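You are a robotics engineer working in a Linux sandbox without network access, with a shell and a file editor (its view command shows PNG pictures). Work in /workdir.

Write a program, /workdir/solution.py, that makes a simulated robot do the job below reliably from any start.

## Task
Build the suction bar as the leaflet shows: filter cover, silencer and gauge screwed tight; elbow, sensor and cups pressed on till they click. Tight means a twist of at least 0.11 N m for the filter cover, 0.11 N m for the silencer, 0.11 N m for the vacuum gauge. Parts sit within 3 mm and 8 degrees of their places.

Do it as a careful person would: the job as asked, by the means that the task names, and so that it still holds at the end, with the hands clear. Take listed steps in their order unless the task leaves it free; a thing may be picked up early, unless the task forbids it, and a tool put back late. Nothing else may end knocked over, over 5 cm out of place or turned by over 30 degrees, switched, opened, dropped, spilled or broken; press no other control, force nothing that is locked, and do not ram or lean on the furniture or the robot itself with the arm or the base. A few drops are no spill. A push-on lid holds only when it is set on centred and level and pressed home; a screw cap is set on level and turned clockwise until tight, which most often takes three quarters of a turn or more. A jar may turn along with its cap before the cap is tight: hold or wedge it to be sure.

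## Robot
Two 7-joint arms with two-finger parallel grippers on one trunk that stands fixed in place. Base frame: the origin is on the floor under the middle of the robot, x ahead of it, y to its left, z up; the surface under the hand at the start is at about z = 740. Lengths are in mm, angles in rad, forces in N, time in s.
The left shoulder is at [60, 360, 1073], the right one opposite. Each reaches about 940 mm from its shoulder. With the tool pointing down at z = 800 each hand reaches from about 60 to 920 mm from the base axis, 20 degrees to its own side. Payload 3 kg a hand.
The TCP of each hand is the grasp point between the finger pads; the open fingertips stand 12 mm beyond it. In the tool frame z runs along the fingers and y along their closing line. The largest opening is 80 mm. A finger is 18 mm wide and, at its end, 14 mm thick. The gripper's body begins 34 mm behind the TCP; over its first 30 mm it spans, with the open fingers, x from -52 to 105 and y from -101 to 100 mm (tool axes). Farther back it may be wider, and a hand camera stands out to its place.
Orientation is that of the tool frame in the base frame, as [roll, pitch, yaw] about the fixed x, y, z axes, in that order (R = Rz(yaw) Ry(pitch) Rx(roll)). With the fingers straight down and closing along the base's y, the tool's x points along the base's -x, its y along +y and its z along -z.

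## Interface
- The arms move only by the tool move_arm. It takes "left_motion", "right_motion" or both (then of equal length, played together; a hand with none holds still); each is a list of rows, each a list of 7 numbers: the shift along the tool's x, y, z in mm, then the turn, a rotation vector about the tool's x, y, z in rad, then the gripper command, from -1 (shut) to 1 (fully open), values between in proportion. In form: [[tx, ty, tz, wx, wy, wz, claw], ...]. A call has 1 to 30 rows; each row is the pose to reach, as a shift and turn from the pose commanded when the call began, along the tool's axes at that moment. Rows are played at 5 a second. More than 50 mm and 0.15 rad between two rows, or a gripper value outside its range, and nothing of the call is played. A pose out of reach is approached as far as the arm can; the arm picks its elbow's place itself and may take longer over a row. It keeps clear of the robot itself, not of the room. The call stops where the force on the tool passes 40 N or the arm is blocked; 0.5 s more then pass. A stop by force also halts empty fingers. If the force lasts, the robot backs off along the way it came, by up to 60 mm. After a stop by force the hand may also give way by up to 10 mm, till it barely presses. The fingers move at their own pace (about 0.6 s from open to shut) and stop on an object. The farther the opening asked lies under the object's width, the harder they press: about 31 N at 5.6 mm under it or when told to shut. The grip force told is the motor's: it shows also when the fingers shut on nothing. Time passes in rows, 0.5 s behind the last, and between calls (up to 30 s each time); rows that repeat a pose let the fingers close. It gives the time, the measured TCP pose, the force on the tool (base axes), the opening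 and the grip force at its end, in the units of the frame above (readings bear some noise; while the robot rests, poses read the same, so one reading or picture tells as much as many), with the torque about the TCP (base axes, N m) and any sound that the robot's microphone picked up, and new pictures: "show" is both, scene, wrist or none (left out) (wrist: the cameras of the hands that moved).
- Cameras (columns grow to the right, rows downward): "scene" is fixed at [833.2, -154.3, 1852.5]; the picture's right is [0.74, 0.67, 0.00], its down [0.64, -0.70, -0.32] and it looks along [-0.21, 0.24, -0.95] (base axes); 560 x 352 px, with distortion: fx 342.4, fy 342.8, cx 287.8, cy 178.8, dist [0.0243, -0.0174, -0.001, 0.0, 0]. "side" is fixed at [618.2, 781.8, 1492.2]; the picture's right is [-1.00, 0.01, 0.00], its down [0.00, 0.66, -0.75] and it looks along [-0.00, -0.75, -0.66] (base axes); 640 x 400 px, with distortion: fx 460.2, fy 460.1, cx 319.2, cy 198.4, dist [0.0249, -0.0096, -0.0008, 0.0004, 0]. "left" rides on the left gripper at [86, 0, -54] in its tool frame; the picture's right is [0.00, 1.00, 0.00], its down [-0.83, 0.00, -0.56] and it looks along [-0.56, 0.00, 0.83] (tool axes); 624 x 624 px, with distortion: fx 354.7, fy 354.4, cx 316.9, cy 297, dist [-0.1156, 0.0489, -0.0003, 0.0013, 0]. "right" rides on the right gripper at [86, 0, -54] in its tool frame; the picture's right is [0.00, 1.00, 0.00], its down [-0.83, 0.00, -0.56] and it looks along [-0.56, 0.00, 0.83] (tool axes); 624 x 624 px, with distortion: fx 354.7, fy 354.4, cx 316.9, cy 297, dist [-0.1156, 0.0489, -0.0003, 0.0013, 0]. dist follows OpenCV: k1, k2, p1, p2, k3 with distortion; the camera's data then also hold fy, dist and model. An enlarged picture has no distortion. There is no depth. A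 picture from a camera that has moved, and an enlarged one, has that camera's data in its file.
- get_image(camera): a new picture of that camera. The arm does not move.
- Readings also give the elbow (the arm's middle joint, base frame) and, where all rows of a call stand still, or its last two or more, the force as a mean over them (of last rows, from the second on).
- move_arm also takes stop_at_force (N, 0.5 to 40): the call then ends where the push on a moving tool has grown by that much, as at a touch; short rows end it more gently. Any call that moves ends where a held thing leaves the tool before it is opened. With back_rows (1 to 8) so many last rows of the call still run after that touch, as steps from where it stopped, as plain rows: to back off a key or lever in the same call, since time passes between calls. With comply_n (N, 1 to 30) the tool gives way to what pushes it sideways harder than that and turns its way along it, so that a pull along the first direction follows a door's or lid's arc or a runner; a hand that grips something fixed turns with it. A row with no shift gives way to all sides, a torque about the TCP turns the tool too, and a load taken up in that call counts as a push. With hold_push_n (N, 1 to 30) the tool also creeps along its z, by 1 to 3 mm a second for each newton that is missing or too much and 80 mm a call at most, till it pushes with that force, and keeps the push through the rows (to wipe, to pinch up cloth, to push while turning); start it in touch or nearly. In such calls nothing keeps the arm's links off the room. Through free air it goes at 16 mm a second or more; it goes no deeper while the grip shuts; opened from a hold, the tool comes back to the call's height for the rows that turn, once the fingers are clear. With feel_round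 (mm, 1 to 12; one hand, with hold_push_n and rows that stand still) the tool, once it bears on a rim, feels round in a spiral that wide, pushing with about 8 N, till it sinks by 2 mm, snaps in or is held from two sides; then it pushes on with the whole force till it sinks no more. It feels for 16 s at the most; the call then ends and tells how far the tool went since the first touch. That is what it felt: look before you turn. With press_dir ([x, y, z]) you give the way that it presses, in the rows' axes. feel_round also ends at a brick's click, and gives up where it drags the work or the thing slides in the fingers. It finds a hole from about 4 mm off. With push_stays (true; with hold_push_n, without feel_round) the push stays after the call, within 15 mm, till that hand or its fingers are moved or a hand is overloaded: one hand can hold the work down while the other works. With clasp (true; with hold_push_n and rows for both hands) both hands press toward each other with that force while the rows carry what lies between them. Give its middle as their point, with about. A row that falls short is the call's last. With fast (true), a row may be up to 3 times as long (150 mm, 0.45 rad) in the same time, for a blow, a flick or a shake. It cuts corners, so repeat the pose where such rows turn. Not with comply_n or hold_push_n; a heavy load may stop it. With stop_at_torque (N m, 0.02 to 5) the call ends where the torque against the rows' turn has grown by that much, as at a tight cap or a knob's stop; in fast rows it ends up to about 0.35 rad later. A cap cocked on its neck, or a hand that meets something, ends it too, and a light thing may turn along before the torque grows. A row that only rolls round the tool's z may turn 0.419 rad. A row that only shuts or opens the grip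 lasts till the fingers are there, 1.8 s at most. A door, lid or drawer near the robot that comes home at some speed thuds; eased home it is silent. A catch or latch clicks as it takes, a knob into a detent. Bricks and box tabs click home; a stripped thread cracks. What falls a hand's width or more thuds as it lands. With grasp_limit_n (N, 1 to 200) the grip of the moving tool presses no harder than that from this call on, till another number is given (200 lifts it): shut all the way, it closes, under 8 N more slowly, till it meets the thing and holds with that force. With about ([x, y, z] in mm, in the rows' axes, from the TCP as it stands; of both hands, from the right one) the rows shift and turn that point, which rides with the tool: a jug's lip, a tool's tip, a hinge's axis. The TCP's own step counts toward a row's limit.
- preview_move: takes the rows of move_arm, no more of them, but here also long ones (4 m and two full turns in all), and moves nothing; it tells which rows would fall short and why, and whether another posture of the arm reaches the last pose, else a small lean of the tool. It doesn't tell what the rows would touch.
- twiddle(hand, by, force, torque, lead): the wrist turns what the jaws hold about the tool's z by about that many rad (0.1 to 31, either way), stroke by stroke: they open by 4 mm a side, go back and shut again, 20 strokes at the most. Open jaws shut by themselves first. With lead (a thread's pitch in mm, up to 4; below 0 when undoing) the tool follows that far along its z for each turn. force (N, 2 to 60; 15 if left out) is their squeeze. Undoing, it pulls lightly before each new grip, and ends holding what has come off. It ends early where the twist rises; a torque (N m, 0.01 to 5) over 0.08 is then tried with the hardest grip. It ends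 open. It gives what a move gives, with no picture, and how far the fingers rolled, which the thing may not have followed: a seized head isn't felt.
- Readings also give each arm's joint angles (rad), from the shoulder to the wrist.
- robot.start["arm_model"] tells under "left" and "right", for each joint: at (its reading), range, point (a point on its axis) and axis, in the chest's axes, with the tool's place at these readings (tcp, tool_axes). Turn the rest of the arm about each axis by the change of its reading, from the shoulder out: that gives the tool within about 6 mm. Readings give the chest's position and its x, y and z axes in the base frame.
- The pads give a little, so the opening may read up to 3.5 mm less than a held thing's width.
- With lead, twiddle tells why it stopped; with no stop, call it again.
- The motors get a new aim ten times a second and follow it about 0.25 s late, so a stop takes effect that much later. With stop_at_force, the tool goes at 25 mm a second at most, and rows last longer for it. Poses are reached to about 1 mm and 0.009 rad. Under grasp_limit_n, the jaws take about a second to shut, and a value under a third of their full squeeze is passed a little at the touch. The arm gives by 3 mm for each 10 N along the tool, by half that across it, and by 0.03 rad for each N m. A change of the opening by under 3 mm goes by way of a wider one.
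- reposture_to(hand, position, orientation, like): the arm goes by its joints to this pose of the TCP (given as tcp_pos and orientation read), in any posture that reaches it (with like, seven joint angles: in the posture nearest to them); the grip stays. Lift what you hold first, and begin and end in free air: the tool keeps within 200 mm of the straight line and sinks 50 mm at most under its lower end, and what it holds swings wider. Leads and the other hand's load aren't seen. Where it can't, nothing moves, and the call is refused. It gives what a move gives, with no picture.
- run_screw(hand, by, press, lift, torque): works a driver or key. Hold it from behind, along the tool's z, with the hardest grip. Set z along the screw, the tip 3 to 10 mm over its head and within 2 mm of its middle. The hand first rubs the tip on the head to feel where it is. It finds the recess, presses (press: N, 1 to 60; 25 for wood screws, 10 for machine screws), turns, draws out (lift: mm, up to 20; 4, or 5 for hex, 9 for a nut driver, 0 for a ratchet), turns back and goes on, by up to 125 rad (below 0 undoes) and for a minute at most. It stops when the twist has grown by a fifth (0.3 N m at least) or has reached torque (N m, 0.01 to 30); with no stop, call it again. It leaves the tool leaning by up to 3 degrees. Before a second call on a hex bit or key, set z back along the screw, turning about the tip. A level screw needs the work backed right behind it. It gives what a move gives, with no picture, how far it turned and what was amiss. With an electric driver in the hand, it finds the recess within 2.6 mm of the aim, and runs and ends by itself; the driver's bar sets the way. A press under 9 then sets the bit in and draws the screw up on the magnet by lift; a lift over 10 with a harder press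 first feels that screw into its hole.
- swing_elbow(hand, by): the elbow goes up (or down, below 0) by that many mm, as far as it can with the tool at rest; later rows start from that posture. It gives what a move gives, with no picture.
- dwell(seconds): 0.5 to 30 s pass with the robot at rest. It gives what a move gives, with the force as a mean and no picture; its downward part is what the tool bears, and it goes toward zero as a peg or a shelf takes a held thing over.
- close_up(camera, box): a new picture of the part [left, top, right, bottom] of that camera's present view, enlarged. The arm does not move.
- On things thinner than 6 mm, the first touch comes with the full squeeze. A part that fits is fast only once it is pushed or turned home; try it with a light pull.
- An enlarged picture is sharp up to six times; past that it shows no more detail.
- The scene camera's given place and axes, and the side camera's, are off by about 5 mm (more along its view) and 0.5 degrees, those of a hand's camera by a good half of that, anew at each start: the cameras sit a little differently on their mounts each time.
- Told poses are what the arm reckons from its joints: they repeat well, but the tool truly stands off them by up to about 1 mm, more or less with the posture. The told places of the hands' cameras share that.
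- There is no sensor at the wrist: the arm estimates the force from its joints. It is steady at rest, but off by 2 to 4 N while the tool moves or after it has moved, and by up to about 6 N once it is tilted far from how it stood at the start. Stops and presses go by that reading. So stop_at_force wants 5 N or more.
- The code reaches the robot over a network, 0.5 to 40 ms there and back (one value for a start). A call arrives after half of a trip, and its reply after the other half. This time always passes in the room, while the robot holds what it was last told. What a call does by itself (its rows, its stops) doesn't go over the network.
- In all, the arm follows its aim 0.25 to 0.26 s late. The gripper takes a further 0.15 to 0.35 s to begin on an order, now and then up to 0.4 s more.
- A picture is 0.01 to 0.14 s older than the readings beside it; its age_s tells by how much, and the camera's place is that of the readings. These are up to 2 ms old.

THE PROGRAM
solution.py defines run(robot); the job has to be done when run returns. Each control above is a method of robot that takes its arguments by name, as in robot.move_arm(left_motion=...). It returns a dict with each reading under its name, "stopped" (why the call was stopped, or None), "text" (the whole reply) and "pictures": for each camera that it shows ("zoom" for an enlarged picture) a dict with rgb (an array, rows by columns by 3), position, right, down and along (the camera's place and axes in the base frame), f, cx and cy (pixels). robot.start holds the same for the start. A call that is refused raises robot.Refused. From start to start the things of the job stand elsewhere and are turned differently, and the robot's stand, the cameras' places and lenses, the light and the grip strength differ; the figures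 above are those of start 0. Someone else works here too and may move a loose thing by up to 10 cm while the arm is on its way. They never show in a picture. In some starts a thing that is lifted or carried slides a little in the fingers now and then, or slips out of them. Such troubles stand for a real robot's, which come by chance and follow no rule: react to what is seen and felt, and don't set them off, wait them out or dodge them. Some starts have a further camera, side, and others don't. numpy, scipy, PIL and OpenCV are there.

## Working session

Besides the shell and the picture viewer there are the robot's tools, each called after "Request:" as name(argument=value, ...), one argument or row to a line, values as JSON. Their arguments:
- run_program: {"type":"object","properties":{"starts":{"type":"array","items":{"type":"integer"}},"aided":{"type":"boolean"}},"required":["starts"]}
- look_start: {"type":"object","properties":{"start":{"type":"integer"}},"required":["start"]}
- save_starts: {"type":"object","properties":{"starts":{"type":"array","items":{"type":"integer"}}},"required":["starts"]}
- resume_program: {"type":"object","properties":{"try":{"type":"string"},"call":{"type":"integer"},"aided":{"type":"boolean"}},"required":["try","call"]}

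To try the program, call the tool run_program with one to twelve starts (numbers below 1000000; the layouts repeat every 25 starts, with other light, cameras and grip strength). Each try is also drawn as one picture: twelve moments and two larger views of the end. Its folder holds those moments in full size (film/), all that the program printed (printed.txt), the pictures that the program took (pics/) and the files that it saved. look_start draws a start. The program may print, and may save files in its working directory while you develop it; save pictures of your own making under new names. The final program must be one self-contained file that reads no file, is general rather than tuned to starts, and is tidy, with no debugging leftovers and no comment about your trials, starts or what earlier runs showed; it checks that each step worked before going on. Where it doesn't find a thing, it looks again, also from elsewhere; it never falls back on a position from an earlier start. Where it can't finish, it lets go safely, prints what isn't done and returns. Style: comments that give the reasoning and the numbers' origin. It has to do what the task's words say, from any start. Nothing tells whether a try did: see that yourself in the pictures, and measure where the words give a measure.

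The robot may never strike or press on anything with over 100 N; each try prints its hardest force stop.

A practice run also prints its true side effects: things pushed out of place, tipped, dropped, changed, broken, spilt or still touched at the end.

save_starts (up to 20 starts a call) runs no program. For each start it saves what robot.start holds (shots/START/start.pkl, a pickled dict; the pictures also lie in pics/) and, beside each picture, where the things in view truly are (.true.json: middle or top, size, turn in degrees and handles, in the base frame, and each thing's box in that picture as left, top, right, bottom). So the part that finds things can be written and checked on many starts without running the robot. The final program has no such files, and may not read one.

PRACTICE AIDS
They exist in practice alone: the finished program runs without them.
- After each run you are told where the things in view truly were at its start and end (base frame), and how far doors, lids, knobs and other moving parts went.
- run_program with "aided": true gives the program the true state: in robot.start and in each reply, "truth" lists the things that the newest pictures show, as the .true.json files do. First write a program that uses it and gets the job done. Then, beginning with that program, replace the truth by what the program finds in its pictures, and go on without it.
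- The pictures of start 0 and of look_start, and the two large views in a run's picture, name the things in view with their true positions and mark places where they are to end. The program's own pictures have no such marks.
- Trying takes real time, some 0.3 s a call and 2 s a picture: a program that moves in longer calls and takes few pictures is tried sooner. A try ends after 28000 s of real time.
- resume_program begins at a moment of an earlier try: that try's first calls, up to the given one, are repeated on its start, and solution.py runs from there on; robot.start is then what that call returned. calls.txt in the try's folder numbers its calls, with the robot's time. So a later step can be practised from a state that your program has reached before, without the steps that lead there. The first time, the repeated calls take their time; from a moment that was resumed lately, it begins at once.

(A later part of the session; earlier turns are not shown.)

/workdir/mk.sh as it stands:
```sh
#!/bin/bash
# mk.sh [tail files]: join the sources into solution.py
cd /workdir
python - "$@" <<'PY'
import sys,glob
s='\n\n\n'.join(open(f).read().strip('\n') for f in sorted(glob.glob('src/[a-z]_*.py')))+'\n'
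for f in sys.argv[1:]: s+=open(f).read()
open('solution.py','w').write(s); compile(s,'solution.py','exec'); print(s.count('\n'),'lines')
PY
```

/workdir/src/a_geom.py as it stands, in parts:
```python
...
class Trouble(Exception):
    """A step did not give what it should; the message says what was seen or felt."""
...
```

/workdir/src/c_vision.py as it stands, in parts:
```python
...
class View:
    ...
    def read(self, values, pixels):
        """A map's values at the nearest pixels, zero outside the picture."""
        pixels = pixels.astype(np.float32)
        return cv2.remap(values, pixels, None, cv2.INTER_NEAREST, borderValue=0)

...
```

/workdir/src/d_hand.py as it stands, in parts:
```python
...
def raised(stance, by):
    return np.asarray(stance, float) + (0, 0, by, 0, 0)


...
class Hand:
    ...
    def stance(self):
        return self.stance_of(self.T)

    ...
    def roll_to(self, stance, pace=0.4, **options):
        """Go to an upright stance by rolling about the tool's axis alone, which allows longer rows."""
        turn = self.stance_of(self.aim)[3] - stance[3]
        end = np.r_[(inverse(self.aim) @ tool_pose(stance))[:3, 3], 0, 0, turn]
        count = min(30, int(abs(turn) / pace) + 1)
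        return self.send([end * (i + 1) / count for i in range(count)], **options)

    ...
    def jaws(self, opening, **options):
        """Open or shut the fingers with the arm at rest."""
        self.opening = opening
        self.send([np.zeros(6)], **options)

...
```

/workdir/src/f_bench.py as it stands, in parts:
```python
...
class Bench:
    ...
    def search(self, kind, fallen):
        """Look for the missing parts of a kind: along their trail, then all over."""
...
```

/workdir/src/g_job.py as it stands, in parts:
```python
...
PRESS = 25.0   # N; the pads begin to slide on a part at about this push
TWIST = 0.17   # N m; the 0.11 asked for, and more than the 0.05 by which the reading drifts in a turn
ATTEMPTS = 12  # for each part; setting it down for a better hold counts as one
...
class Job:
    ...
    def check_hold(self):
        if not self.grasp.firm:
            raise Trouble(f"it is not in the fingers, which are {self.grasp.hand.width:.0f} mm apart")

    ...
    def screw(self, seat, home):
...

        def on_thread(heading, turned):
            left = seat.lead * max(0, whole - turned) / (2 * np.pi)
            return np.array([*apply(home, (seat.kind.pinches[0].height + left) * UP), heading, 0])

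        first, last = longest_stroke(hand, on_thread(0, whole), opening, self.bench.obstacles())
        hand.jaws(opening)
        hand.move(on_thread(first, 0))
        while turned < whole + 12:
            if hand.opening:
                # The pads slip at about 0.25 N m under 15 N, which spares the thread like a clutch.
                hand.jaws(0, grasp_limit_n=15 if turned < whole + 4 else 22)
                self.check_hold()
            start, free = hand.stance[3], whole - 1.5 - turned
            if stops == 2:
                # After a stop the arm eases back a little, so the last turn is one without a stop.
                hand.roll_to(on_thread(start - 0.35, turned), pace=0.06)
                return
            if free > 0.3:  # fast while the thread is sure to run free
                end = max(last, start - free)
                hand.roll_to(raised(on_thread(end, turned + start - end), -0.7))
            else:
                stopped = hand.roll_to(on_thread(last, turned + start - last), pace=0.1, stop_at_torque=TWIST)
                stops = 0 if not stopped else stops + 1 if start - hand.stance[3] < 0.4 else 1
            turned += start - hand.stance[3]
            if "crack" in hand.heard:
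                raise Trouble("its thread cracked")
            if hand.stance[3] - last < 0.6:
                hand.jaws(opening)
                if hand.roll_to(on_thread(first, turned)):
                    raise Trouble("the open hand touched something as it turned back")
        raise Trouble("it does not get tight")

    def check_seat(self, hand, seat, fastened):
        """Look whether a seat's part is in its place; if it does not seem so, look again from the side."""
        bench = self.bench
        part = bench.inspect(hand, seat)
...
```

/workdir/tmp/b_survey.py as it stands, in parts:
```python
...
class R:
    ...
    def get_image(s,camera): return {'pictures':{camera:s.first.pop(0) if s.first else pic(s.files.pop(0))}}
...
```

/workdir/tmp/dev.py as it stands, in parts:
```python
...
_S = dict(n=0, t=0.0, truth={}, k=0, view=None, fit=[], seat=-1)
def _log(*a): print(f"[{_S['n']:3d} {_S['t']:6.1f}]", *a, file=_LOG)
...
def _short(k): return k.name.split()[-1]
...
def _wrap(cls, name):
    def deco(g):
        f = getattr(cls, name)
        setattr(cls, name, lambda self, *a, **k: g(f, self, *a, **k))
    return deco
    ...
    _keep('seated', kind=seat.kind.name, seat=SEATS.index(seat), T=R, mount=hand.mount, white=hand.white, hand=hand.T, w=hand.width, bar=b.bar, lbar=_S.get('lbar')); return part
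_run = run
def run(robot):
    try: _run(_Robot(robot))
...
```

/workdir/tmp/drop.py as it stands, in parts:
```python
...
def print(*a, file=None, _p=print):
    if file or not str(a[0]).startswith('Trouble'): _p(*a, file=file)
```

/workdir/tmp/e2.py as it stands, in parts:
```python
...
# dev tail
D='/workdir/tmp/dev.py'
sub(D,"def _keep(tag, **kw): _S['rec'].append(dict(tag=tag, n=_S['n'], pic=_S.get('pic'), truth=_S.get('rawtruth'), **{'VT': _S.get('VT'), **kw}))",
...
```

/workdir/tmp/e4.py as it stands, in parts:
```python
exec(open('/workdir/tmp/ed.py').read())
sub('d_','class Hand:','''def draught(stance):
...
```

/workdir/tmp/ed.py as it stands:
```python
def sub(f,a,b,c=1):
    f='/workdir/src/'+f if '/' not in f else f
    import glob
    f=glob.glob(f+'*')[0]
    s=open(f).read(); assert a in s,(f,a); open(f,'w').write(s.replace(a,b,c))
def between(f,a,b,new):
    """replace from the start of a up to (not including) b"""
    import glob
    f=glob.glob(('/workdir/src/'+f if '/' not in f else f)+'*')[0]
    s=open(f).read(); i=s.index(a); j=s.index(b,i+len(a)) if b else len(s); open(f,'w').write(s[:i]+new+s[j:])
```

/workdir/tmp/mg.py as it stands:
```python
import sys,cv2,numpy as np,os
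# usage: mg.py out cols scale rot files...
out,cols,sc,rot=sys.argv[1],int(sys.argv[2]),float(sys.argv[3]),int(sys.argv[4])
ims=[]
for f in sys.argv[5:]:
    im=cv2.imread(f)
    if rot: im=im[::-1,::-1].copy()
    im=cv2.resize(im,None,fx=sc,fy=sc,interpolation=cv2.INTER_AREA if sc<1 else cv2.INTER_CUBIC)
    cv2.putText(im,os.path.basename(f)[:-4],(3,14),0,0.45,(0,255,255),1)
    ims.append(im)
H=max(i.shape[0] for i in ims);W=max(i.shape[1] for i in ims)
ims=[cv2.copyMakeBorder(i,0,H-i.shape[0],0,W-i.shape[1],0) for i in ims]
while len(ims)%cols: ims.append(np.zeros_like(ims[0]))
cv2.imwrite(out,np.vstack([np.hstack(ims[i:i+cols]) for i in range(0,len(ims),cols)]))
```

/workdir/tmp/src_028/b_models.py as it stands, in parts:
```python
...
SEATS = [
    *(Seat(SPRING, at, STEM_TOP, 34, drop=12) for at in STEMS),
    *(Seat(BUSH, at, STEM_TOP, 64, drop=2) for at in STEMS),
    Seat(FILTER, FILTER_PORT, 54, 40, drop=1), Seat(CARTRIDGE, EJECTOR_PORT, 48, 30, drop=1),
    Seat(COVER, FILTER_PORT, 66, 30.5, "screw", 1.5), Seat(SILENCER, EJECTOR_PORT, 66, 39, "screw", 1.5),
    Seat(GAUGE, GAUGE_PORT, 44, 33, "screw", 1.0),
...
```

```bash
cd /workdir && n=$(grep 'SEAT 10' runs/031_start48/log.txt | head -1 | awk -F'[][ ]+' '{print $2}'); awk -F'[][ ]+' -v a=$((n+8)) -v b=$((n+125)) '$2>=a && $2<=b' runs/031_start48/log.txt | grep -E -A2 'torque|SEATED' | grep -vE 'w (4[0-9]|3[67])\.[0-9] 0\.' | sed -E "s/ +/ /g; s/F \[[^]]*\]//; s/'//g" | cut -c1-150
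```

```text
[230 370.4] mv l 22 [788.1 131.8 807.4] yaw 1.94  J3 0.14 Mz -0.14 w 34.5 14.1 {stop_at_torque: 0.17} STOP the torque grew by the amount asked 
[231 372.1] mv l 1 [788.1 131.7 807.3] yaw 1.94  J3 0.13 Mz 0.04 w 46.1 2.1 
--
[234 375.9] mv l 22 [788.3 131.5 806.5] yaw -2.77  J3 -0.12 Mz -0.1 w 34.2 14.1 {stop_at_torque: 0.17} STOP the torque grew by the amount asked 
[235 377.6] mv l 6 [787.6 131.5 806.5] yaw -3.11  J3 -0.06 Mz 0.13 w 34.5 14.0 
--
[238 379.9] SEATED cover True q 0.95 [-0.6 -0.4 -0.1] tilt 0.1 TRUE d [-0. 0.6 1.2] tilt 0 vs 0
[238 379.9] == SEAT 11 silencer
[238 379.9] PLAN left cost 1.2 [675.2 -8.3 774.5] [-50. 0.] w 30+14 uplean 0
--
[267 438.8] mv l 27 [787.7 49.3 810.3] yaw 0.90  J3 0.30 Mz 0.01 w 29.6 15.2 {stop_at_torque: 0.17} STOP the torque grew by the amount asked 
[268 439.9] mv l 15 [787.8 49.5 810.3] yaw 0.79  J3 0.31 Mz -0.02 w 29.3 14.8 {stop_at_torque: 0.17} STOP the torque grew by the amount asked 
[269 441.6] mv l 6 [787.6 49.5 810.3] yaw 0.44  J3 0.35 Mz 0.03 w 29.6 15.2 
--
[272 443.9] SEATED silencer True q 0.91 [-0.9 -0.2 0.1] tilt 0.1 
[272 443.9] == SEAT 12 gauge
[272 443.9] PLAN right cost 4.1 [670.9 -68.5 773.9] [220. 0.] w 40+14 uplean -0
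```

```bash
cd /workdir && cat > tmp/tw.py <<'E'
import sys,glob,re
for d in sorted(glob.glob(f'/workdir/runs/{sys.argv[1]}')):
    L=[l for l in open(d+'/log.txt').read().splitlines() if ' mv ' in l or 'SEATED' in l]
    for i,l in enumerate(L):
        m=re.search(r'SEATED (cover|silencer|gauge) \w+ q \S+ \[(.*?)\]',l)
        if m:
            o=[]
            for k in L[i-8:i]:
                g=re.search(r'yaw (\S+) .* Mz (\S+) w \S+ (\S+)',k)
                if g: o.append(f"{'S' if 'STOP' in k else 'o' if float(g[3])<5 else ''}{float(g[1]):.2f}:{float(g[2]):+.2f}")
            print(d[-3:],m[1][:5],m[2].split()[2],'|',' '.join(o))
E
python tmp/tw.py '031*'
```

```text
t46 cover -0.3 | o-2.73:+0.02 -2.74:-0.03 S-3.06:+0.11 S2.09:+0.02 S2.08:-0.11 1.75:+0.34 o1.74:+0.06 o1.74:+0.07
t46 silen 0.2 | o-1.83:+0.06 -1.84:+0.09 2.10:+0.05 S0.81:-0.04 S0.77:-0.08 0.42:+0.30 o0.42:+0.13 o0.42:-0.03
t46 gauge 0.1 | o2.75:+0.11 o-1.38:+0.07 -1.38:+0.10 S-2.69:+0.01 S-2.70:-0.08 -3.05:+0.07 o-3.05:-0.07 o-3.05:+0.13
t47 cover 0.2 | o-2.72:-0.03 -2.73:-0.08 S-2.98:-0.06 S2.51:+0.08 S2.13:-0.08 1.79:+0.33 o1.79:-0.05 o1.79:+0.13
t47 silen 0.3 | o-1.83:+0.03 -1.84:+0.02 2.13:-0.01 S1.60:-0.03 S1.45:+0.01 1.09:+0.17 o1.09:+0.11 o1.09:+0.08
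t47 gauge 0.6 | o3.01:+0.01 o-1.37:+0.20 -1.38:+0.05 S-2.56:+0.08 S-2.76:-0.04 -3.10:+0.26 o-3.11:-0.02 o-3.10:+0.07
t48 cover -0.1 | S1.94:-0.14 o1.94:+0.04 o-2.72:-0.05 -2.73:-0.02 S-2.77:-0.10 -3.11:+0.13 o-3.11:+0.00 o-3.11:-0.05
t48 silen 0.1 | o-1.82:+0.07 -1.83:+0.09 2.11:-0.01 S0.90:+0.01 S0.79:-0.02 0.44:+0.03 o0.44:+0.00 o0.44:-0.01
t48 gauge 1.1 | S-3.03:-0.19 o-3.03:-0.11 o-1.37:-0.17 -1.38:-0.10 S-1.71:-0.18 -2.04:+0.19 o-2.05:-0.10 o-2.05:-0.18
t49 cover -0.5 | S1.85:+0.13 o1.86:+0.23 o-2.72:+0.09 -2.73:+0.19 S-2.78:+0.23 -3.12:+0.38 o-3.12:+0.23 o-3.12:+0.06
t49 silen -0.2 | S-0.17:+0.16 o-0.17:+0.23 o-1.83:+0.24 -1.83:+0.12 S-1.87:+0.18 -2.21:+0.45 o-2.21:+0.36 o-2.21:+0.15
t49 gauge 1.1 | o-1.38:+0.06 -1.38:-0.02 S-1.79:+0.09 S-2.66:-0.05 S-2.78:+0.04 -3.13:+0.25 o-3.13:+0.11 o-3.13:+0.05
t69 cover -0.8 | o1.64:-0.03 o-2.73:+0.18 -2.73:+0.05 S2.17:+0.02 S2.15:-0.09 1.81:+0.20 o1.81:+0.04 o1.81:+0.00
t69 silen -0.8 | o-1.83:+0.06 -1.83:+0.02 2.11:+0.06 S0.86:-0.11 S0.78:+0.08 0.43:+0.08 o0.42:+0.06 o0.42:-0.10
t69 gauge -0.1 | S-2.98:-0.40 o-2.97:-0.17 o-1.36:-0.12 -1.37:-0.13 S-1.42:-0.05 -1.75:+0.16 o-1.76:-0.08 o-1.76:-0.09
t70 cover -0.3 | o1.62:+0.12 o-2.74:+0.13 -2.74:+0.11 S2.17:-0.05 S2.15:-0.01 1.81:+0.25 o1.80:+0.16 o1.80:+0.16
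t70 silen 0. | o-1.83:+0.11 -1.84:+0.15 2.11:+0.12 S0.75:+0.15 S0.73:+0.04 0.39:+0.20 o0.39:+0.27 o0.39:+0.08
t70 gauge 0.3 | o-1.37:-0.06 -1.38:-0.05 S-1.57:+0.10 S-2.94:-0.13 S-2.97:-0.11 2.98:+0.48 o2.96:+0.09 o2.96:+0.17
```

```bash
cd /workdir && cat > tmp/tw2.py <<'E'
import sys,glob,re,numpy as np
R={}
for d in sorted(sum((glob.glob(f'/workdir/runs/{a}') for a in sys.argv[1:]),[])):
    on=False; prev=None; kind=None
    try: L=open(d+'/log.txt').read().splitlines()
    except OSError: continue
    for l in L:
        m=re.search(r'== SEAT (\d+) (.*)',l)
        if m: kind=m[2].split()[-1]; on=False; feel=''
        if 'feel_round' in l: feel='f'
        if 'SET foot' in l and kind in('cover','silencer','gauge'): on=True; t=0; S=[]; n=0; h=l.split('[')[2].split(']')[0].split()[2]
        g=re.search(r' mv . (\d+) .*yaw (\S+) .* Mz (\S+) w \S+ (\S+)',l)
        if g:
            y=float(g[2])
            if on and 'grasp_limit' in l: n+=1
            if on and float(g[4])>8 and 'grasp_limit' not in l:
                t+=(prev-y+.2)%(2*np.pi)-.2
                if 'STOP' in l: S.append(round(t,2))
            prev=y
        if on and 'SEATED' in l: R.setdefault(kind,[]).append(f"{d[-11:].replace('start','')}{feel} h{h} n{n-1} "+' '.join(map(str,S))); on=False
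for k,v in R.items(): print(k); print(' | '.join(v))
E
python tmp/tw2.py '031*' '028*' '025*' '023*'
```

```text
cover
023_25 h3.1 n10 18.89 18.98 | 023_27f h5.6 n10 18.75 19.0 | 023_28 h4.6 n9 18.56 18.62 | 023_29 h5.2 n9 17.75 18.81 18.86 | 023_30f h5.4 n11 22.45 22.85 | 025_32 h5. n10 19.12 19.19 | 025_33 h4.3 n10 18.87 18.92 | 025_34f h3.6 n9 18.92 18.96 | 025_35 h4.6 n9 18.59 18.78 | 025_36 h4.8 n9 18.81 18.86 | 025_39 h4.7 n9 18.25 18.55 | 025_40 h4.7 n10 17.39 18.67 18.79 | 025_42 h4.6 n10 19.12 19.19 | 025_43 h5.3 n10 18.71 18.86 | 028_45 h4. n10 17.69 18.86 19.06 | 031_46 h4.4 n9 17.66 18.79 18.8 | 031_47 h4.6 n9 17.51 18.3 18.68 | 031_48 h4.5 n10 18.87 18.91 | 031_49f h2.5 n10 17.64 18.93 18.98 | 031_69 h4.1 n9 18.76 18.78 | 031_70 h4.1 n9 18.74 18.76
silencer
023_25f h6. n4 18.73 18.85 | 023_27f h5.4 n4 19.17 19.21 | 023_28 h5.4 n4 18.63 18.88 | 023_29f h4.1 n4 18.76 18.78 | 023_30f h4. n4 18.79 18.87 | 025_32 h5.4 n5 18.99 20.29 20.85 20.97 | 025_33 h4.8 n4 18.74 18.76 | 025_34 h5.2 n4 19.12 19.28 | 025_35 h4.8 n4 19.11 19.12 | 025_37 h4.8 n4 18.96 19.02 | 025_42 h4.9 n5 19.62 20.83 20.96 | 028_45 h4.9 n4 18.61 18.71 | 031_46 h5.1 n4 18.64 18.68 | 031_47 h5.1 n4 17.88 18.03 | 031_48 h4.5 n4 18.57 18.68 | 031_49 h5.8 n5 19.63 19.67 | 031_69 h6.9 n4 18.61 18.69 | 031_70f h4.6 n4 18.71 18.73
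gauge
023_25f h3.7 n9 18.61 18.66 | 023_27f h5. n10 18.85 18.92 | 023_28f h3.8 n10 18.31 18.99 19.02 | 023_29f h2.4 n10 18.77 18.84 | 023_30f h3.4 n11 21.37 21.92 21.99 | 025_32 h5.1 n10 19.17 19.48 | 025_34 h5. n9 19.0 19.43 19.59 | 025_35 h5.1 n9 18.62 18.78 | 025_36 h5.1 n9 18.76 18.81 | 025_37 h5.2 n9 18.72 18.78 | 025_39 h4.6 n10 18.9 18.94 | 025_40 h5. n9 18.85 18.87 | 025_43 h5.2 n9 19.08 19.15 | 028_44 h4.2 n10 19.04 19.08 | 028_45f h5.5 n9 18.58 18.65 | 031_46 h4.7 n9 18.54 18.55 | 031_47f h5.5 n9 18.54 18.74 | 031_48 h4.8 n10 18.88 19.21 | 031_49 h3.7 n9 17.64 18.51 18.63 | 031_69f h4.2 n10 18.92 18.97 | 031_70 h4.8 n9 17.55 18.92 18.95
```

```bash
cd /workdir && grep -B5 'SEATED silencer' runs/031_start47/log.txt | cut -c1-170; cat > tmp/x_tw.py <<'E'
import numpy as np
np.set_printoptions(precision=2, suppress=True, linewidth=200)
def run(robot):
    def mv(rows, claw=-1, **k): return robot.move_arm(left_motion=[[0, 0, 0, 0, 0, float(a), claw] for a in rows], **k)
    def mz(r): return r['left_moment'][2]
    def still(t):
        print(t, 'single', np.array([mz(robot.get_image(camera='left')) if False else mz(robot.dwell(seconds=0.5)) for _ in range(6)]), 'dwell3', np.array([mz(robot.dwell(seconds=3)) for _ in range(3)]))
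    r = robot.dwell(seconds=2); print([l for l in r['text'].split('\n') if 'force' in l or 'mom' in l])
    r = mv([0.02, 0.02, 0.02, 0.02]); print([l for l in r['text'].split('\n') if 'force' in l or 'mom' in l])
    still('as left')
    for i in range(6):
        r = mv([0.05, 0.1, 0.15]); print('turn', r['left_orientation'][2], mz(r), end=' '); still('')
    r = mv([0], claw=0); print('open', mz(r), end=' '); still('')
    for i in range(2):
        r = mv([0.05, 0.1, 0.15], claw=0); print('open turn', mz(r), end=' '); still('')
    r = mv([-0.3, -0.6], claw=0); print('open back', mz(r), end=' '); still('')
    r = mv([0]); print('shut', mz(r), end=' '); still('')
    for i in range(2):
        r = mv([0.05, 0.1, 0.15]); print('turn', mz(r), end=' '); still('')
    for i in range(8):
        r = mv([-0.05, -0.1, -0.15]); print('undo', mz(r), end=' '); still('')
    for i in range(10):
        r = mv([0.05, 0.1, 0.15]); print('turn', mz(r), end=' '); still('')
E
cp tmp/x_tw.py solution.py
```

```text
[269  441.4]      mv l 27 [787.5  49.7 810.3] yaw 1.60 F [1.8 0.  1.9] J3 0.20  Mz -0.03 w 29.8 12.3 {'stop_at_torque': 0.17} STOP  the torque grew by the amount asked 
[270  442.5]      mv l 22 [787.5  50.  810.2] yaw 1.45 F [1.  1.  0.3] J3 0.23  Mz 0.01 w 29.8 11.7 {'stop_at_torque': 0.17} STOP  the torque grew by the amount asked 
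[271  444.2]      mv l 6 [787.6  50.  810.2] yaw 1.09 F [ 1.2 -0.1 -1.3] J3 0.27  Mz 0.17 w 29.8 12.3   
[272  445.2]      mv l 1 [787.6  50.  810.2] yaw 1.09 F [ 1.5  0.1 -1.5] J3 0.27  Mz 0.11 w 36.8 0.0 {'grasp_limit_n': 200}  
[273  446.3]      mv l 3 [787.7  49.5 849.5] yaw 1.09 F [ 0.6  1.3 -0.4] J3 0.28  Mz 0.08 w 36.8 0.0   
[274  446.3]   SEATED silencer True q 0.88 [-0.7 -0.4  0.3] tilt 0.2  
```

Request:
resume_program(
  try="031_start47",
  call=271,
  aided=true,
)

```text
start 47: the program ran to its end; ended at 1025 s after 321 calls; force stops 0; side effects: bar silencer is still touched; picture: runs/032_start47/film.png
truly, at the start (base frame, mm): brass bush middle [733.0, 326.0, 757.0], turned -79.0 degrees; coil spring middle [768.0, 386.0, 763.0], turned -79.0 degrees; brass bush middle [778.0, 335.0, 757.0], turned -79.0 degrees; coil spring middle [814.0, 395.0, 763.0], turned -79.0 degrees; brass bush middle [824.0, 344.0, 757.0], turned -79.0 degrees; coil spring middle [859.0, 404.0, 763.0], turned -79.0 degrees; brass bush middle [869.0, 353.0, 757.0], turned -79.0 degrees; white filter middle [692.0, 163.0, 761.0], turned -98.0 degrees; ejector cartridge middle [675.0, 44.0, 766.0], turned -98.0 degrees; suction cup middle [710.0, -282.0, 765.0], turned -53.0 degrees; suction cup middle [782.0, -228.0, 765.0], turned -53.0 degrees; suction cup middle [757.0, -344.0, 765.0], turned -53.0 degrees; suction cup middle [829.0, -290.0, 765.0], turned -53.0 degrees; air elbow middle [701.0, 228.0, 763.0], turned -98.0 degrees; filter cover middle [683.0, 103.0, 769.0], turned -98.0 degrees; silencer middle [667.0, -16.0, 767.0], turned -98.0 degrees
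truly, at the end (base frame, mm): brass bush middle [834.0, 185.0, 813.0], turned -88.0 degrees; coil spring middle [834.0, 95.0, 789.0], turned -99.0 degrees; brass bush middle [834.0, 95.0, 813.0], turned -99.0 degrees; coil spring middle [834.0, 4.0, 789.0], turned -109.0 degrees; brass bush middle [834.0, 5.0, 813.0], turned -99.0 degrees; coil spring middle [833.0, -86.0, 789.0], turned -118.0 degrees; brass bush middle [834.0, -86.0, 813.0], turned -119.0 degrees; white filter middle [788.0, 132.0, 793.0], turned -129.0 degrees; ejector cartridge middle [788.0, 50.0, 788.0], turned -108.0 degrees; suction cup middle [710.0, -282.0, 765.0], turned -53.0 degrees; suction cup middle [782.0, -228.0, 765.0], turned -53.0 degrees; suction cup middle [757.0, -344.0, 765.0], turned -53.0 degrees; suction cup middle [829.0, -290.0, 765.0], turned -53.0 degrees; air elbow middle [701.0, 228.0, 763.0], turned -98.0 degrees; filter cover middle [788.0, 132.0, 792.0], turned 105.0 degrees; silencer middle [788.0, 50.0, 798.0], turned 64.0 degrees
.07, 0.16, 0.08]', 'right_gripper_force: 0.1']
as left single [0.02 0.03 0.04 0.08 0.08 0.09] dwell3 [0.13 0.1  0.07]
turn 0.927 0.05  single [ 0.02 -0.01  0.   -0.01  0.    0.03] dwell3 [ 0.04  0.04 -0.01]
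turn 0.778 0.18  single [0.14 0.15 0.16 0.14 0.17 0.18] dwell3 [0.19 0.2  0.2 ]
turn 0.63 0.21  single [0.21 0.25 0.26 0.22 0.2  0.21] dwell3 [0.18 0.2  0.13]
turn 0.473 0.08  single [0.04 0.04 0.05 0.07 0.07 0.07] dwell3 [0.06 0.11 0.12]
turn 0.325 0.18  single [0.18 0.22 0.17 0.16 0.13 0.16] dwell3 [0.15 0.16 0.16]
turn 0.179 0.3  single [0.26 0.27 0.24 0.15 0.04 0.07] dwell3 [0.13 0.19 0.15]
open 0.03  single [0.01 0.03 0.07 0.1  0.1  0.08] dwell3 [0.15 0.17 0.02]
open turn -0.02  single [-0.11 -0.06 -0.07 -0.02  0.   -0.03] dwell3 [-0.07 -0.05  0.  ]
open turn 0.03  single [0.05 0.06 0.12 0.11 0.14 0.12] dwell3 [0.17 0.15 0.12]
open back 0.0  single [0.2  0.2  0.12 0.16 0.13 0.16] dwell3 [0.19 0.17 0.15]
shut 0.19  single [0.2  0.17 0.16 0.18 0.19 0.18] dwell3 [0.22 0.16 0.16]
turn 0.11  single [0.12 0.11 0.07 0.04 0.01 0.02] dwell3 [0.01 0.02 0.03]
turn 0.21  single [0.21 0.16 0.2  0.16 0.13 0.16] dwell3 [0.19 0.2  0.21]
undo -0.1  single [0.07 0.11 0.08 0.15 0.18 0.2 ] dwell3 [0.24 0.18 0.18]
undo -0.07  single [-0.01  0.    0.03  0.04  0.08  0.07] dwell3 [0.07 0.12 0.24]
undo 0.0  single [0.07 0.05 0.06 0.06 0.08 0.06] dwell3 [0.08 0.05 0.07]
undo -0.04  single [-0.04 -0.06 -0.07 -0.06 -0.07 -0.08] dwell3 [-0.07 -0.11 -0.14]
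undo 0.12  single [0.12 0.12 0.08 0.13 0.14 0.13] dwell3 [0.17 0.17 0.16]
undo 0.04  single [0.05 0.05 0.05 0.04 0.05 0.05] dwell3 [ 0.02 -0.04 -0.03]
undo 0.06  single [0.07 0.07 0.04 0.06 0.03 0.01] dwell3 [0.04 0.03 0.06]
undo 0.07  single [0.07 0.04 0.06 0.06 0.04 0.05] dwell3 [0.04 0.01 0.04]
turn 0.29  single [0.27 0.28 0.27 0.28 0.28 0.29] dwell3 [0.27 0.27 0.31]
turn 0.23  single [0.24 0.24 0.21 0.2  0.21 0.17] dwell3 [0.15 0.16 0.27]
turn 0.05  single [0.04 0.05 0.02 0.02 0.01 0.02] dwell3 [0.01 0.05 0.08]
turn 0.06  single [0.08 0.13 0.13 0.15 0.1  0.11] dwell3 [0.1  0.14 0.17]
turn 0.24  single [0.17 0.18 0.16 0.17 0.14 0.15] dwell3 [0.16 0.17 0.16]
turn 0.28  single [0.18 0.08 0.2  0.2  0.16 0.17] dwell3 [0.12 0.11 0.16]
turn 0.35  single [0.28 0.17 0.18 0.17 0.21 0.21] dwell3 [0.25 0.21 0.25]
turn 0.38  single [0.29 0.29 0.3  0.22 0.14 0.13] dwell3 [0.15 0.1  0.19]
turn 0.4  single [0.24 0.29 0.28 0.25 0.24 0.21] dwell3 [0.23 0.2  0.22]
turn 0.23  single [0.26 0.21 0.09 0.03 0.07 0.1 ] dwell3 [-0.13 -0.05 -0.04]
```

```bash
cd /workdir && grep -il crack runs/*/printed.txt runs/*/log.txt; grep -l twiddle runs/*/solution.py; cat > tmp/x_tw.py <<'E'
import numpy as np
np.set_printoptions(precision=2, suppress=True, linewidth=200)
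def run(robot):
    def mv(rows, claw=-1, **k):
        r = robot.move_arm(left_motion=[[0, 0, 0, 0, 0, float(a), claw] for a in rows], **k)
        if r.get('heard'): print('HEARD', r['heard'])
        return r
    def mz(r): return r['left_moment'][2]
    def yaw():
        t = [t['yaw'] for t in robot.get_image(camera='left').get('truth') or [] if 'silencer' in t['name']]
        return t
    for lim in (15, 22, 30, 200):
        mv([0], claw=0); r = mv([-0.4, -0.8, -1.2, -1.6, -2.0], claw=0); y0 = r['left_orientation'][2]
        free = [mz(mv([0.08], claw=0)) for _ in range(6)]
        r = mv([0], grasp_limit_n=lim); print('limit', lim, r['left_gripper_force'], 'free', np.array(free), yaw())
        print('  held', np.array([mz(mv([0.08, 0.16])) for _ in range(6)]), yaw())
        o = []
        for i in range(3):
            mv([0], claw=0); r0 = mv([0])
            r = mv([0.05 * k for k in range(1, 6)], stop_at_torque=0.25); o.append((round(r0['left_orientation'][2] - r['left_orientation'][2], 2), bool(r['stopped']), round(mz(r) - mz(r0), 2)))
        print('  stops', o, yaw())
E
cp tmp/x_tw.py solution.py
```

```text
runs/007_start0/solution.py
runs/008_start0/solution.py
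runs/009_start0/solution.py
```

Request:
resume_program(
  try="031_start47",
  call=271,
  aided=true,
)

```text
start 47: the program ran to its end; ended at 550 s after 108 calls; force stops 0; side effects: bar silencer is still touched; picture: runs/033_start47/film.png
truly, at the start (base frame, mm): brass bush middle [733.0, 326.0, 757.0], turned -79.0 degrees; coil spring middle [768.0, 386.0, 763.0], turned -79.0 degrees; brass bush middle [778.0, 335.0, 757.0], turned -79.0 degrees; coil spring middle [814.0, 395.0, 763.0], turned -79.0 degrees; brass bush middle [824.0, 344.0, 757.0], turned -79.0 degrees; coil spring middle [859.0, 404.0, 763.0], turned -79.0 degrees; brass bush middle [869.0, 353.0, 757.0], turned -79.0 degrees; white filter middle [692.0, 163.0, 761.0], turned -98.0 degrees; ejector cartridge middle [675.0, 44.0, 766.0], turned -98.0 degrees; suction cup middle [710.0, -282.0, 765.0], turned -53.0 degrees; suction cup middle [782.0, -228.0, 765.0], turned -53.0 degrees; suction cup middle [757.0, -344.0, 765.0], turned -53.0 degrees; suction cup middle [829.0, -290.0, 765.0], turned -53.0 degrees; air elbow middle [701.0, 228.0, 763.0], turned -98.0 degrees; filter cover middle [683.0, 103.0, 769.0], turned -98.0 degrees; silencer middle [667.0, -16.0, 767.0], turned -98.0 degrees
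truly, at the end (base frame, mm): brass bush middle [834.0, 185.0, 813.0], turned -88.0 degrees; coil spring middle [834.0, 95.0, 789.0], turned -99.0 degrees; brass bush middle [834.0, 95.0, 813.0], turned -99.0 degrees; coil spring middle [834.0, 4.0, 789.0], turned -109.0 degrees; brass bush middle [834.0, 5.0, 813.0], turned -99.0 degrees; coil spring middle [833.0, -86.0, 789.0], turned -118.0 degrees; brass bush middle [834.0, -86.0, 813.0], turned -119.0 degrees; suction cup middle [710.0, -282.0, 765.0], turned -53.0 degrees; suction cup middle [782.0, -228.0, 765.0], turned -53.0 degrees; suction cup middle [757.0, -344.0, 765.0], turned -53.0 degrees; suction cup middle [829.0, -290.0, 765.0], turned -53.0 degrees; air elbow middle [701.0, 228.0, 763.0], turned -98.0 degrees; filter cover middle [788.0, 132.0, 792.0], turned 105.0 degrees; silencer middle [788.0, 50.0, 798.0], turned 66.0 degrees; vacuum sensor middle [650.0, -134.0, 764.0], turned -98.0 degrees; fittings board middle [675.0, 44.0, 750.0], turned -98.0 degrees
limit 15 12.3 free [ 0.01 -0.11  0.25  0.05  0.14  0.19] [91.0]
  held [0.24 0.17 0.01 0.22 0.15 0.21] [64.0]
  stops [(0.1, True, 0.0), (0.07, True, 0.03), (0.11, True, -0.14)] [65.0]
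limit 22 20.4 free [-0.08  0.03  0.07  0.19  0.04 -0.01] [64.0]
  held [0.34 0.17 0.17 0.4  0.32 0.38] [64.0]
  stops [(0.01, True, -0.14), (0.05, True, -0.16), (0.03, True, -0.15)] [64.0]
limit 30 27.6 free [ 0.03  0.    0.1  -0.03  0.    0.09] [64.0]
  held [0.41 0.33 0.38 0.22 0.3  0.4 ] [64.0]
  stops [(0.01, True, -0.4), (0.04, True, -0.14), (0.05, True, -0.09)] [65.0]
limit 200 42.4 free [-0.03  0.07  0.06  0.12  0.12  0.16] [65.0]
  held [0.33 0.26 0.85 0.43 0.32 0.7 ] [64.0]
  stops [(0.0, True, 0.18), (0.03, True, -0.14), (0.05, True, -0.18)] [66.0]
```

```bash
cd /workdir && grep -B3 -E 'SEATED (cover|gauge)' runs/031_start47/log.txt | cut -c1-120; cat > tmp/x_tw.py <<'E'
import numpy as np
np.set_printoptions(precision=2, suppress=True, linewidth=200)
def run(robot):
    H = 'left' if robot.start['left_gripper_force'] > 5 else 'right'
    def mv(rows, claw=-1, **k):
        r = robot.move_arm(**{H + '_motion': [[0, 0, 0, 0, 0, float(a), claw] for a in rows]}, **k)
        if r.get('heard'): print('HEARD', r['heard'])
        return r
    def mz(r): return r[H + '_moment'][2]
    def yaw(): return [t['yaw'] for t in robot.get_image(camera=H).get('truth') or [] if ('cover' if H == 'left' else 'gauge') in t['name']]
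    for lim in (20, 25, 200):
        mv([0], claw=0.25); r = mv([-0.4, -0.64], claw=0.25)
        r = mv([0], grasp_limit_n=lim); print('limit', lim, r[H + '_gripper_force'], yaw())
        print('  held', np.array([mz(mv([0.08, 0.16])) for _ in range(3)]), yaw())
        o = []; r0 = mv([0])
        for i in range(4):
            r = mv([0.1 * k for k in range(1, 5)], stop_at_torque=0.3); o.append((round(r0[H + '_orientation'][2] - r[H + '_orientation'][2], 2), bool(r['stopped']), mz(r))); r0 = r
        print('  stops', o, yaw())
    mv([0], claw=0.25); mv([-0.4], claw=0.25); mv([0]); print('undo', mz(mv([-0.1, -0.2])), yaw(), mz(mv([0.1, 0.2, 0.3, 0.4])), yaw())
E
cp tmp/x_tw.py solution.py
```

```text
[236  379.1]      mv l 6 [787.6 132.2 806.1] yaw 1.79 F [0.6 1.9 2.5] J3 0.19  Mz 0.33 w 34.2 12.4   
[237  381.0]      mv l 1 [787.9 131.4 807. ] yaw 1.79 F [-0.4 -0.3  0.7] J3 0.19  Mz -0.05 w 42.2 0.1 {'grasp_limit_n': 
[238  382.1]      mv l 3 [788.  131.8 846.4] yaw 1.79 F [-0.6  0.8 -0.4] J3 0.20  Mz 0.13 w 42.2 0.0   
[239  382.1]   SEATED cover True q 0.93 [-0.4 -0.3  0.2] tilt 0.0  TRUE d [0.3 0.4 1.3] tilt 0 vs 0
--
[326  536.6]      mv r 6 [788.5 -32.6 802.9] yaw -3.10 F [ 1.1  0.1 -0.3] J3 -0.04  Mz 0.26 w 39.2 12.0   
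[327  538.7]      mv r 1 [788.6 -32.4 803.9] yaw -3.11 F [-0.2  1.2  2.5] J3 -0.04  Mz -0.02 w 47.2 0.1 {'grasp_limit_n'
[328  539.9]      mv r 3 [788.6 -32.3 842.8] yaw -3.10 F [ 0.6 -1.5  0.6] J3 -0.04  Mz 0.07 w 47.2 0.0   
[329  539.9]   SEATED gauge True q 0.88 [-0.4 -0.5  0.6] tilt 0.1  
```

Request:
resume_program(
  try="031_start47",
  call=236,
  aided=true,
)

```text
start 47: the program ran to its end; ended at 421 s after 49 calls; force stops 0; side effects: bar cover is still touched; picture: runs/034_start47/film.png
truly, at the start (base frame, mm): brass bush middle [733.0, 326.0, 757.0], turned -79.0 degrees; coil spring middle [768.0, 386.0, 763.0], turned -79.0 degrees; brass bush middle [778.0, 335.0, 757.0], turned -79.0 degrees; coil spring middle [814.0, 395.0, 763.0], turned -79.0 degrees; brass bush middle [824.0, 344.0, 757.0], turned -79.0 degrees; coil spring middle [859.0, 404.0, 763.0], turned -79.0 degrees; brass bush middle [869.0, 353.0, 757.0], turned -79.0 degrees; white filter middle [692.0, 163.0, 761.0], turned -98.0 degrees; ejector cartridge middle [675.0, 44.0, 766.0], turned -98.0 degrees; suction cup middle [710.0, -282.0, 765.0], turned -53.0 degrees; suction cup middle [782.0, -228.0, 765.0], turned -53.0 degrees; suction cup middle [757.0, -344.0, 765.0], turned -53.0 degrees; suction cup middle [829.0, -290.0, 765.0], turned -53.0 degrees; air elbow middle [701.0, 228.0, 763.0], turned -98.0 degrees; filter cover middle [683.0, 103.0, 769.0], turned -98.0 degrees; silencer middle [667.0, -16.0, 767.0], turned -98.0 degrees
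truly, at the end (base frame, mm): coil spring middle [834.0, 185.0, 789.0], turned -88.0 degrees; brass bush middle [834.0, 185.0, 813.0], turned -88.0 degrees; coil spring middle [834.0, 95.0, 789.0], turned -99.0 degrees; brass bush middle [834.0, 95.0, 813.0], turned -99.0 degrees; coil spring middle [834.0, 4.0, 789.0], turned -109.0 degrees; brass bush middle [834.0, 5.0, 813.0], turned -99.0 degrees; coil spring middle [833.0, -86.0, 789.0], turned -118.0 degrees; brass bush middle [834.0, -86.0, 813.0], turned -119.0 degrees; white filter middle [788.0, 132.0, 793.0], turned -129.0 degrees; ejector cartridge middle [788.0, 50.0, 788.0], turned -108.0 degrees; suction cup middle [710.0, -282.0, 765.0], turned -53.0 degrees; suction cup middle [782.0, -228.0, 765.0], turned -53.0 degrees; suction cup middle [757.0, -344.0, 765.0], turned -53.0 degrees; suction cup middle [829.0, -290.0, 765.0], turned -53.0 degrees; air elbow middle [701.0, 228.0, 763.0], turned -98.0 degrees; filter cover middle [788.0, 132.0, 792.0], turned 105.0 degrees
limit 20 20.7 [105.0]
  held [0.39 0.22 0.25] [105.0]
  stops [(0.08, True, 0.04), (0.1, True, 0.03), (0.09, True, -0.04), (0.03, True, 0.04)] [109.0]
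limit 25 24.2 [109.0]
  held [0.6  0.52 0.56] [105.0]
  stops [(0.41, False, 0.2), (0.02, True, 0.0), (0.09, True, 0.07), (0.12, True, -0.17)] [108.0]
limit 200 42.6 [108.0]
  held [0.88 0.58 0.97] [105.0]
  stops [(0.41, False, 0.53), (0.02, True, -0.09), (0.08, True, -0.02), (0.09, True, -0.06)] [109.0]
undo 0.09 [120.0] 0.46 [105.0]
```

Request:
resume_program(
  try="031_start47",
  call=326,
  aided=true,
)

```text
start 47: the program ran to its end; ended at 583 s after 49 calls; force stops 0; side effects: bar gauge is still touched; picture: runs/035_start47/film.png
truly, at the start (base frame, mm): brass bush middle [733.0, 326.0, 757.0], turned -79.0 degrees; coil spring middle [768.0, 386.0, 763.0], turned -79.0 degrees; brass bush middle [778.0, 335.0, 757.0], turned -79.0 degrees; coil spring middle [814.0, 395.0, 763.0], turned -79.0 degrees; brass bush middle [824.0, 344.0, 757.0], turned -79.0 degrees; coil spring middle [859.0, 404.0, 763.0], turned -79.0 degrees; brass bush middle [869.0, 353.0, 757.0], turned -79.0 degrees; white filter middle [692.0, 163.0, 761.0], turned -98.0 degrees; ejector cartridge middle [675.0, 44.0, 766.0], turned -98.0 degrees; suction cup middle [710.0, -282.0, 765.0], turned -53.0 degrees; suction cup middle [782.0, -228.0, 765.0], turned -53.0 degrees; suction cup middle [757.0, -344.0, 765.0], turned -53.0 degrees; suction cup middle [829.0, -290.0, 765.0], turned -53.0 degrees; air elbow middle [701.0, 228.0, 763.0], turned -98.0 degrees; filter cover middle [683.0, 103.0, 769.0], turned -98.0 degrees; silencer middle [667.0, -16.0, 767.0], turned -98.0 degrees
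truly, at the end (base frame, mm): brass bush middle [834.0, 185.0, 813.0], turned -88.0 degrees; coil spring middle [834.0, 95.0, 789.0], turned -99.0 degrees; brass bush middle [834.0, 95.0, 813.0], turned -99.0 degrees; coil spring middle [834.0, 5.0, 789.0], turned -109.0 degrees; brass bush middle [834.0, 5.0, 813.0], turned -114.0 degrees; coil spring middle [833.0, -86.0, 789.0], turned -118.0 degrees; brass bush middle [834.0, -86.0, 813.0], turned -119.0 degrees; suction cup middle [710.0, -282.0, 765.0], turned -53.0 degrees; suction cup middle [782.0, -228.0, 765.0], turned -53.0 degrees; suction cup middle [757.0, -344.0, 765.0], turned -53.0 degrees; suction cup middle [829.0, -290.0, 765.0], turned -53.0 degrees; air elbow middle [701.0, 228.0, 763.0], turned -98.0 degrees; filter cover middle [788.0, 132.0, 792.0], turned 105.0 degrees; silencer middle [788.0, 50.0, 798.0], turned 91.0 degrees; vacuum gauge middle [788.0, -32.0, 789.0], turned 156.0 degrees; vacuum sensor middle [650.0, -134.0, 764.0], turned -98.0 degrees
limit 20 20.6 [156.0]
  held [0.26 0.16 0.56] [156.0]
  stops [(-5.88, False, 0.33), (0.4, False, 0.41), (0.4, False, 0.4), (0.4, False, 0.37)] [156.0]
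limit 25 23.7 [156.0]
  held [0.56 0.47 0.61] [156.0]
  stops [(0.4, False, 0.58), (0.28, False, 0.28), (0.01, False, 0.46), (0.01, False, 0.37)] [156.0]
limit 200 41.0 [156.0]
  held [0.48 1.   0.41] [156.0]
  stops [(0.07, True, -0.02), (0.07, True, 0.04), (0.02, True, 0.11), (0.01, True, 0.07)] [156.0]
undo 0.01 [167.0] 0.68 [156.0]
```

```bash
cd /workdir && python - <<'E'
exec(open('tmp/ed.py').read())
between('g_','''        while turned < whole + 12:''','''        raise Trouble("it does not get tight")''','''        while turned < whole + 12:
            running = turned < whole - 0.2
            if hand.opening:
                # The pads spare the thread like a clutch: they slip at 0.2 N m under 15 N, at 0.5 under 30 N.
                hand.jaws(0, grasp_limit_n=15 if running else 30)
                self.check_hold()
            start = hand.stance[3]
            if running:
                end = max(last, start - (whole - turned))
                hand.roll_to(raised(on_thread(end, turned + start - end), -0.7))
            elif stops < 2:
                # One stop may be a stray reading; two at the same angle are the end of the thread.
                stopped = hand.roll_to(on_thread(last, whole), pace=0.1, stop_at_torque=TWIST)
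                stops = 0 if not stopped else stops + 1 if start - hand.stance[3] < 0.25 else 1
            else:
                # After a stop the arm eases back by some 0.07 rad, so the last turn is one without a stop.
                hand.roll_to(on_thread(start - 0.3, whole), pace=0.06)
                stops += 1
            if "crack" in hand.heard:
                raise Trouble("its thread cracked")
            if stops > 2:
                return
            turned += start - hand.stance[3]
            if running or hand.stance[3] - last < 0.6:
                hand.jaws(opening)
                if hand.roll_to(on_thread(first, turned)):
                    raise Trouble("the open hand touched something as it turned back")
''')
sub('g_','''TWIST = 0.17   # N m; the 0.11 asked for, and more than the 0.05 by which the reading drifts in a turn''','''TWIST = 0.3    # N m; the 0.11 asked for, and the 0.19 by which the reading may wander in a turn''')
E
ls runs/031_start48/*sensor* runs/031_start48/*gauge*; python tmp/mg.py tmp/a.png 3 0.6 0 runs/031_start48/*sensor* runs/031_start48/*gauge*; ls tmp/*.png pics | head -40
```

```text
runs/031_start48/o275_reloc_gauge.jpg
runs/031_start48/o282_held_gauge.jpg
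runs/031_start48/o329_seated_gauge.jpg
runs/031_start48/o331_reloc_sensor.jpg
runs/031_start48/o338_held_sensor.jpg
runs/031_start48/o346_seated_sensor.jpg
tmp/a.png
tmp/b.png
tmp/c.png
tmp/m0.png
tmp/m1.png
tmp/m2.png

pics:
```

View /workdir/tmp/a.png

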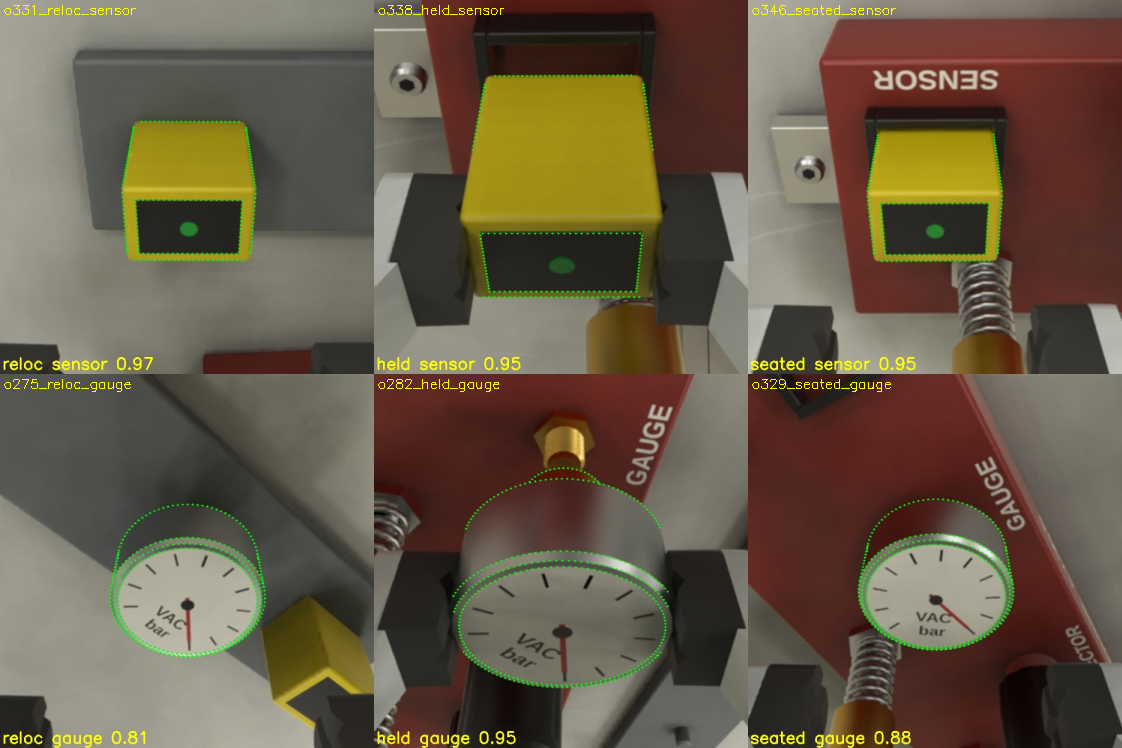

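```bash
cd /workdir && python - <<'E'
exec(open('tmp/ed.py').read())
sub('/workdir/tmp/dev.py','''_run = run
''','''@_wrap(Hand, 'roll_to')
def _(f, h, stance, **k):
    a = h.stance[3]; r = f(h, stance, **k)
    if 'pace' in k:
        tr = h.robot.get_image(camera=h.name).get('truth') if _S.get('rawtruth') else []
        _log('  TWIST', _short(SEATS[_S['seat']].kind), ('S' if r else 'n' if 'stop_at_torque' in k else 'e') + '%.2f' % (a - h.stance[3]), *[t['yaw'] for t in tr or [] if _short(SEATS[_S['seat']].kind) in t['name']])
    return r
_run = run
''')
E
cat > tmp/tw3.py <<'E'
import sys,glob,re,itertools
for d in sorted(glob.glob(f'/workdir/runs/{sys.argv[1]}')):
    L=[l.split('TWIST')[1].split() for l in open(d+'/log.txt') if 'TWIST' in l]
    print(d.split('start')[1],*[k[:3]+': '+' '.join('@'.join(x[1:]).removesuffix('.0') for x in g)+' |' for k,g in itertools.groupby(L,lambda x:x[0])])
E
./mk.sh tmp/dev.py
```

```text
2167 lines
```

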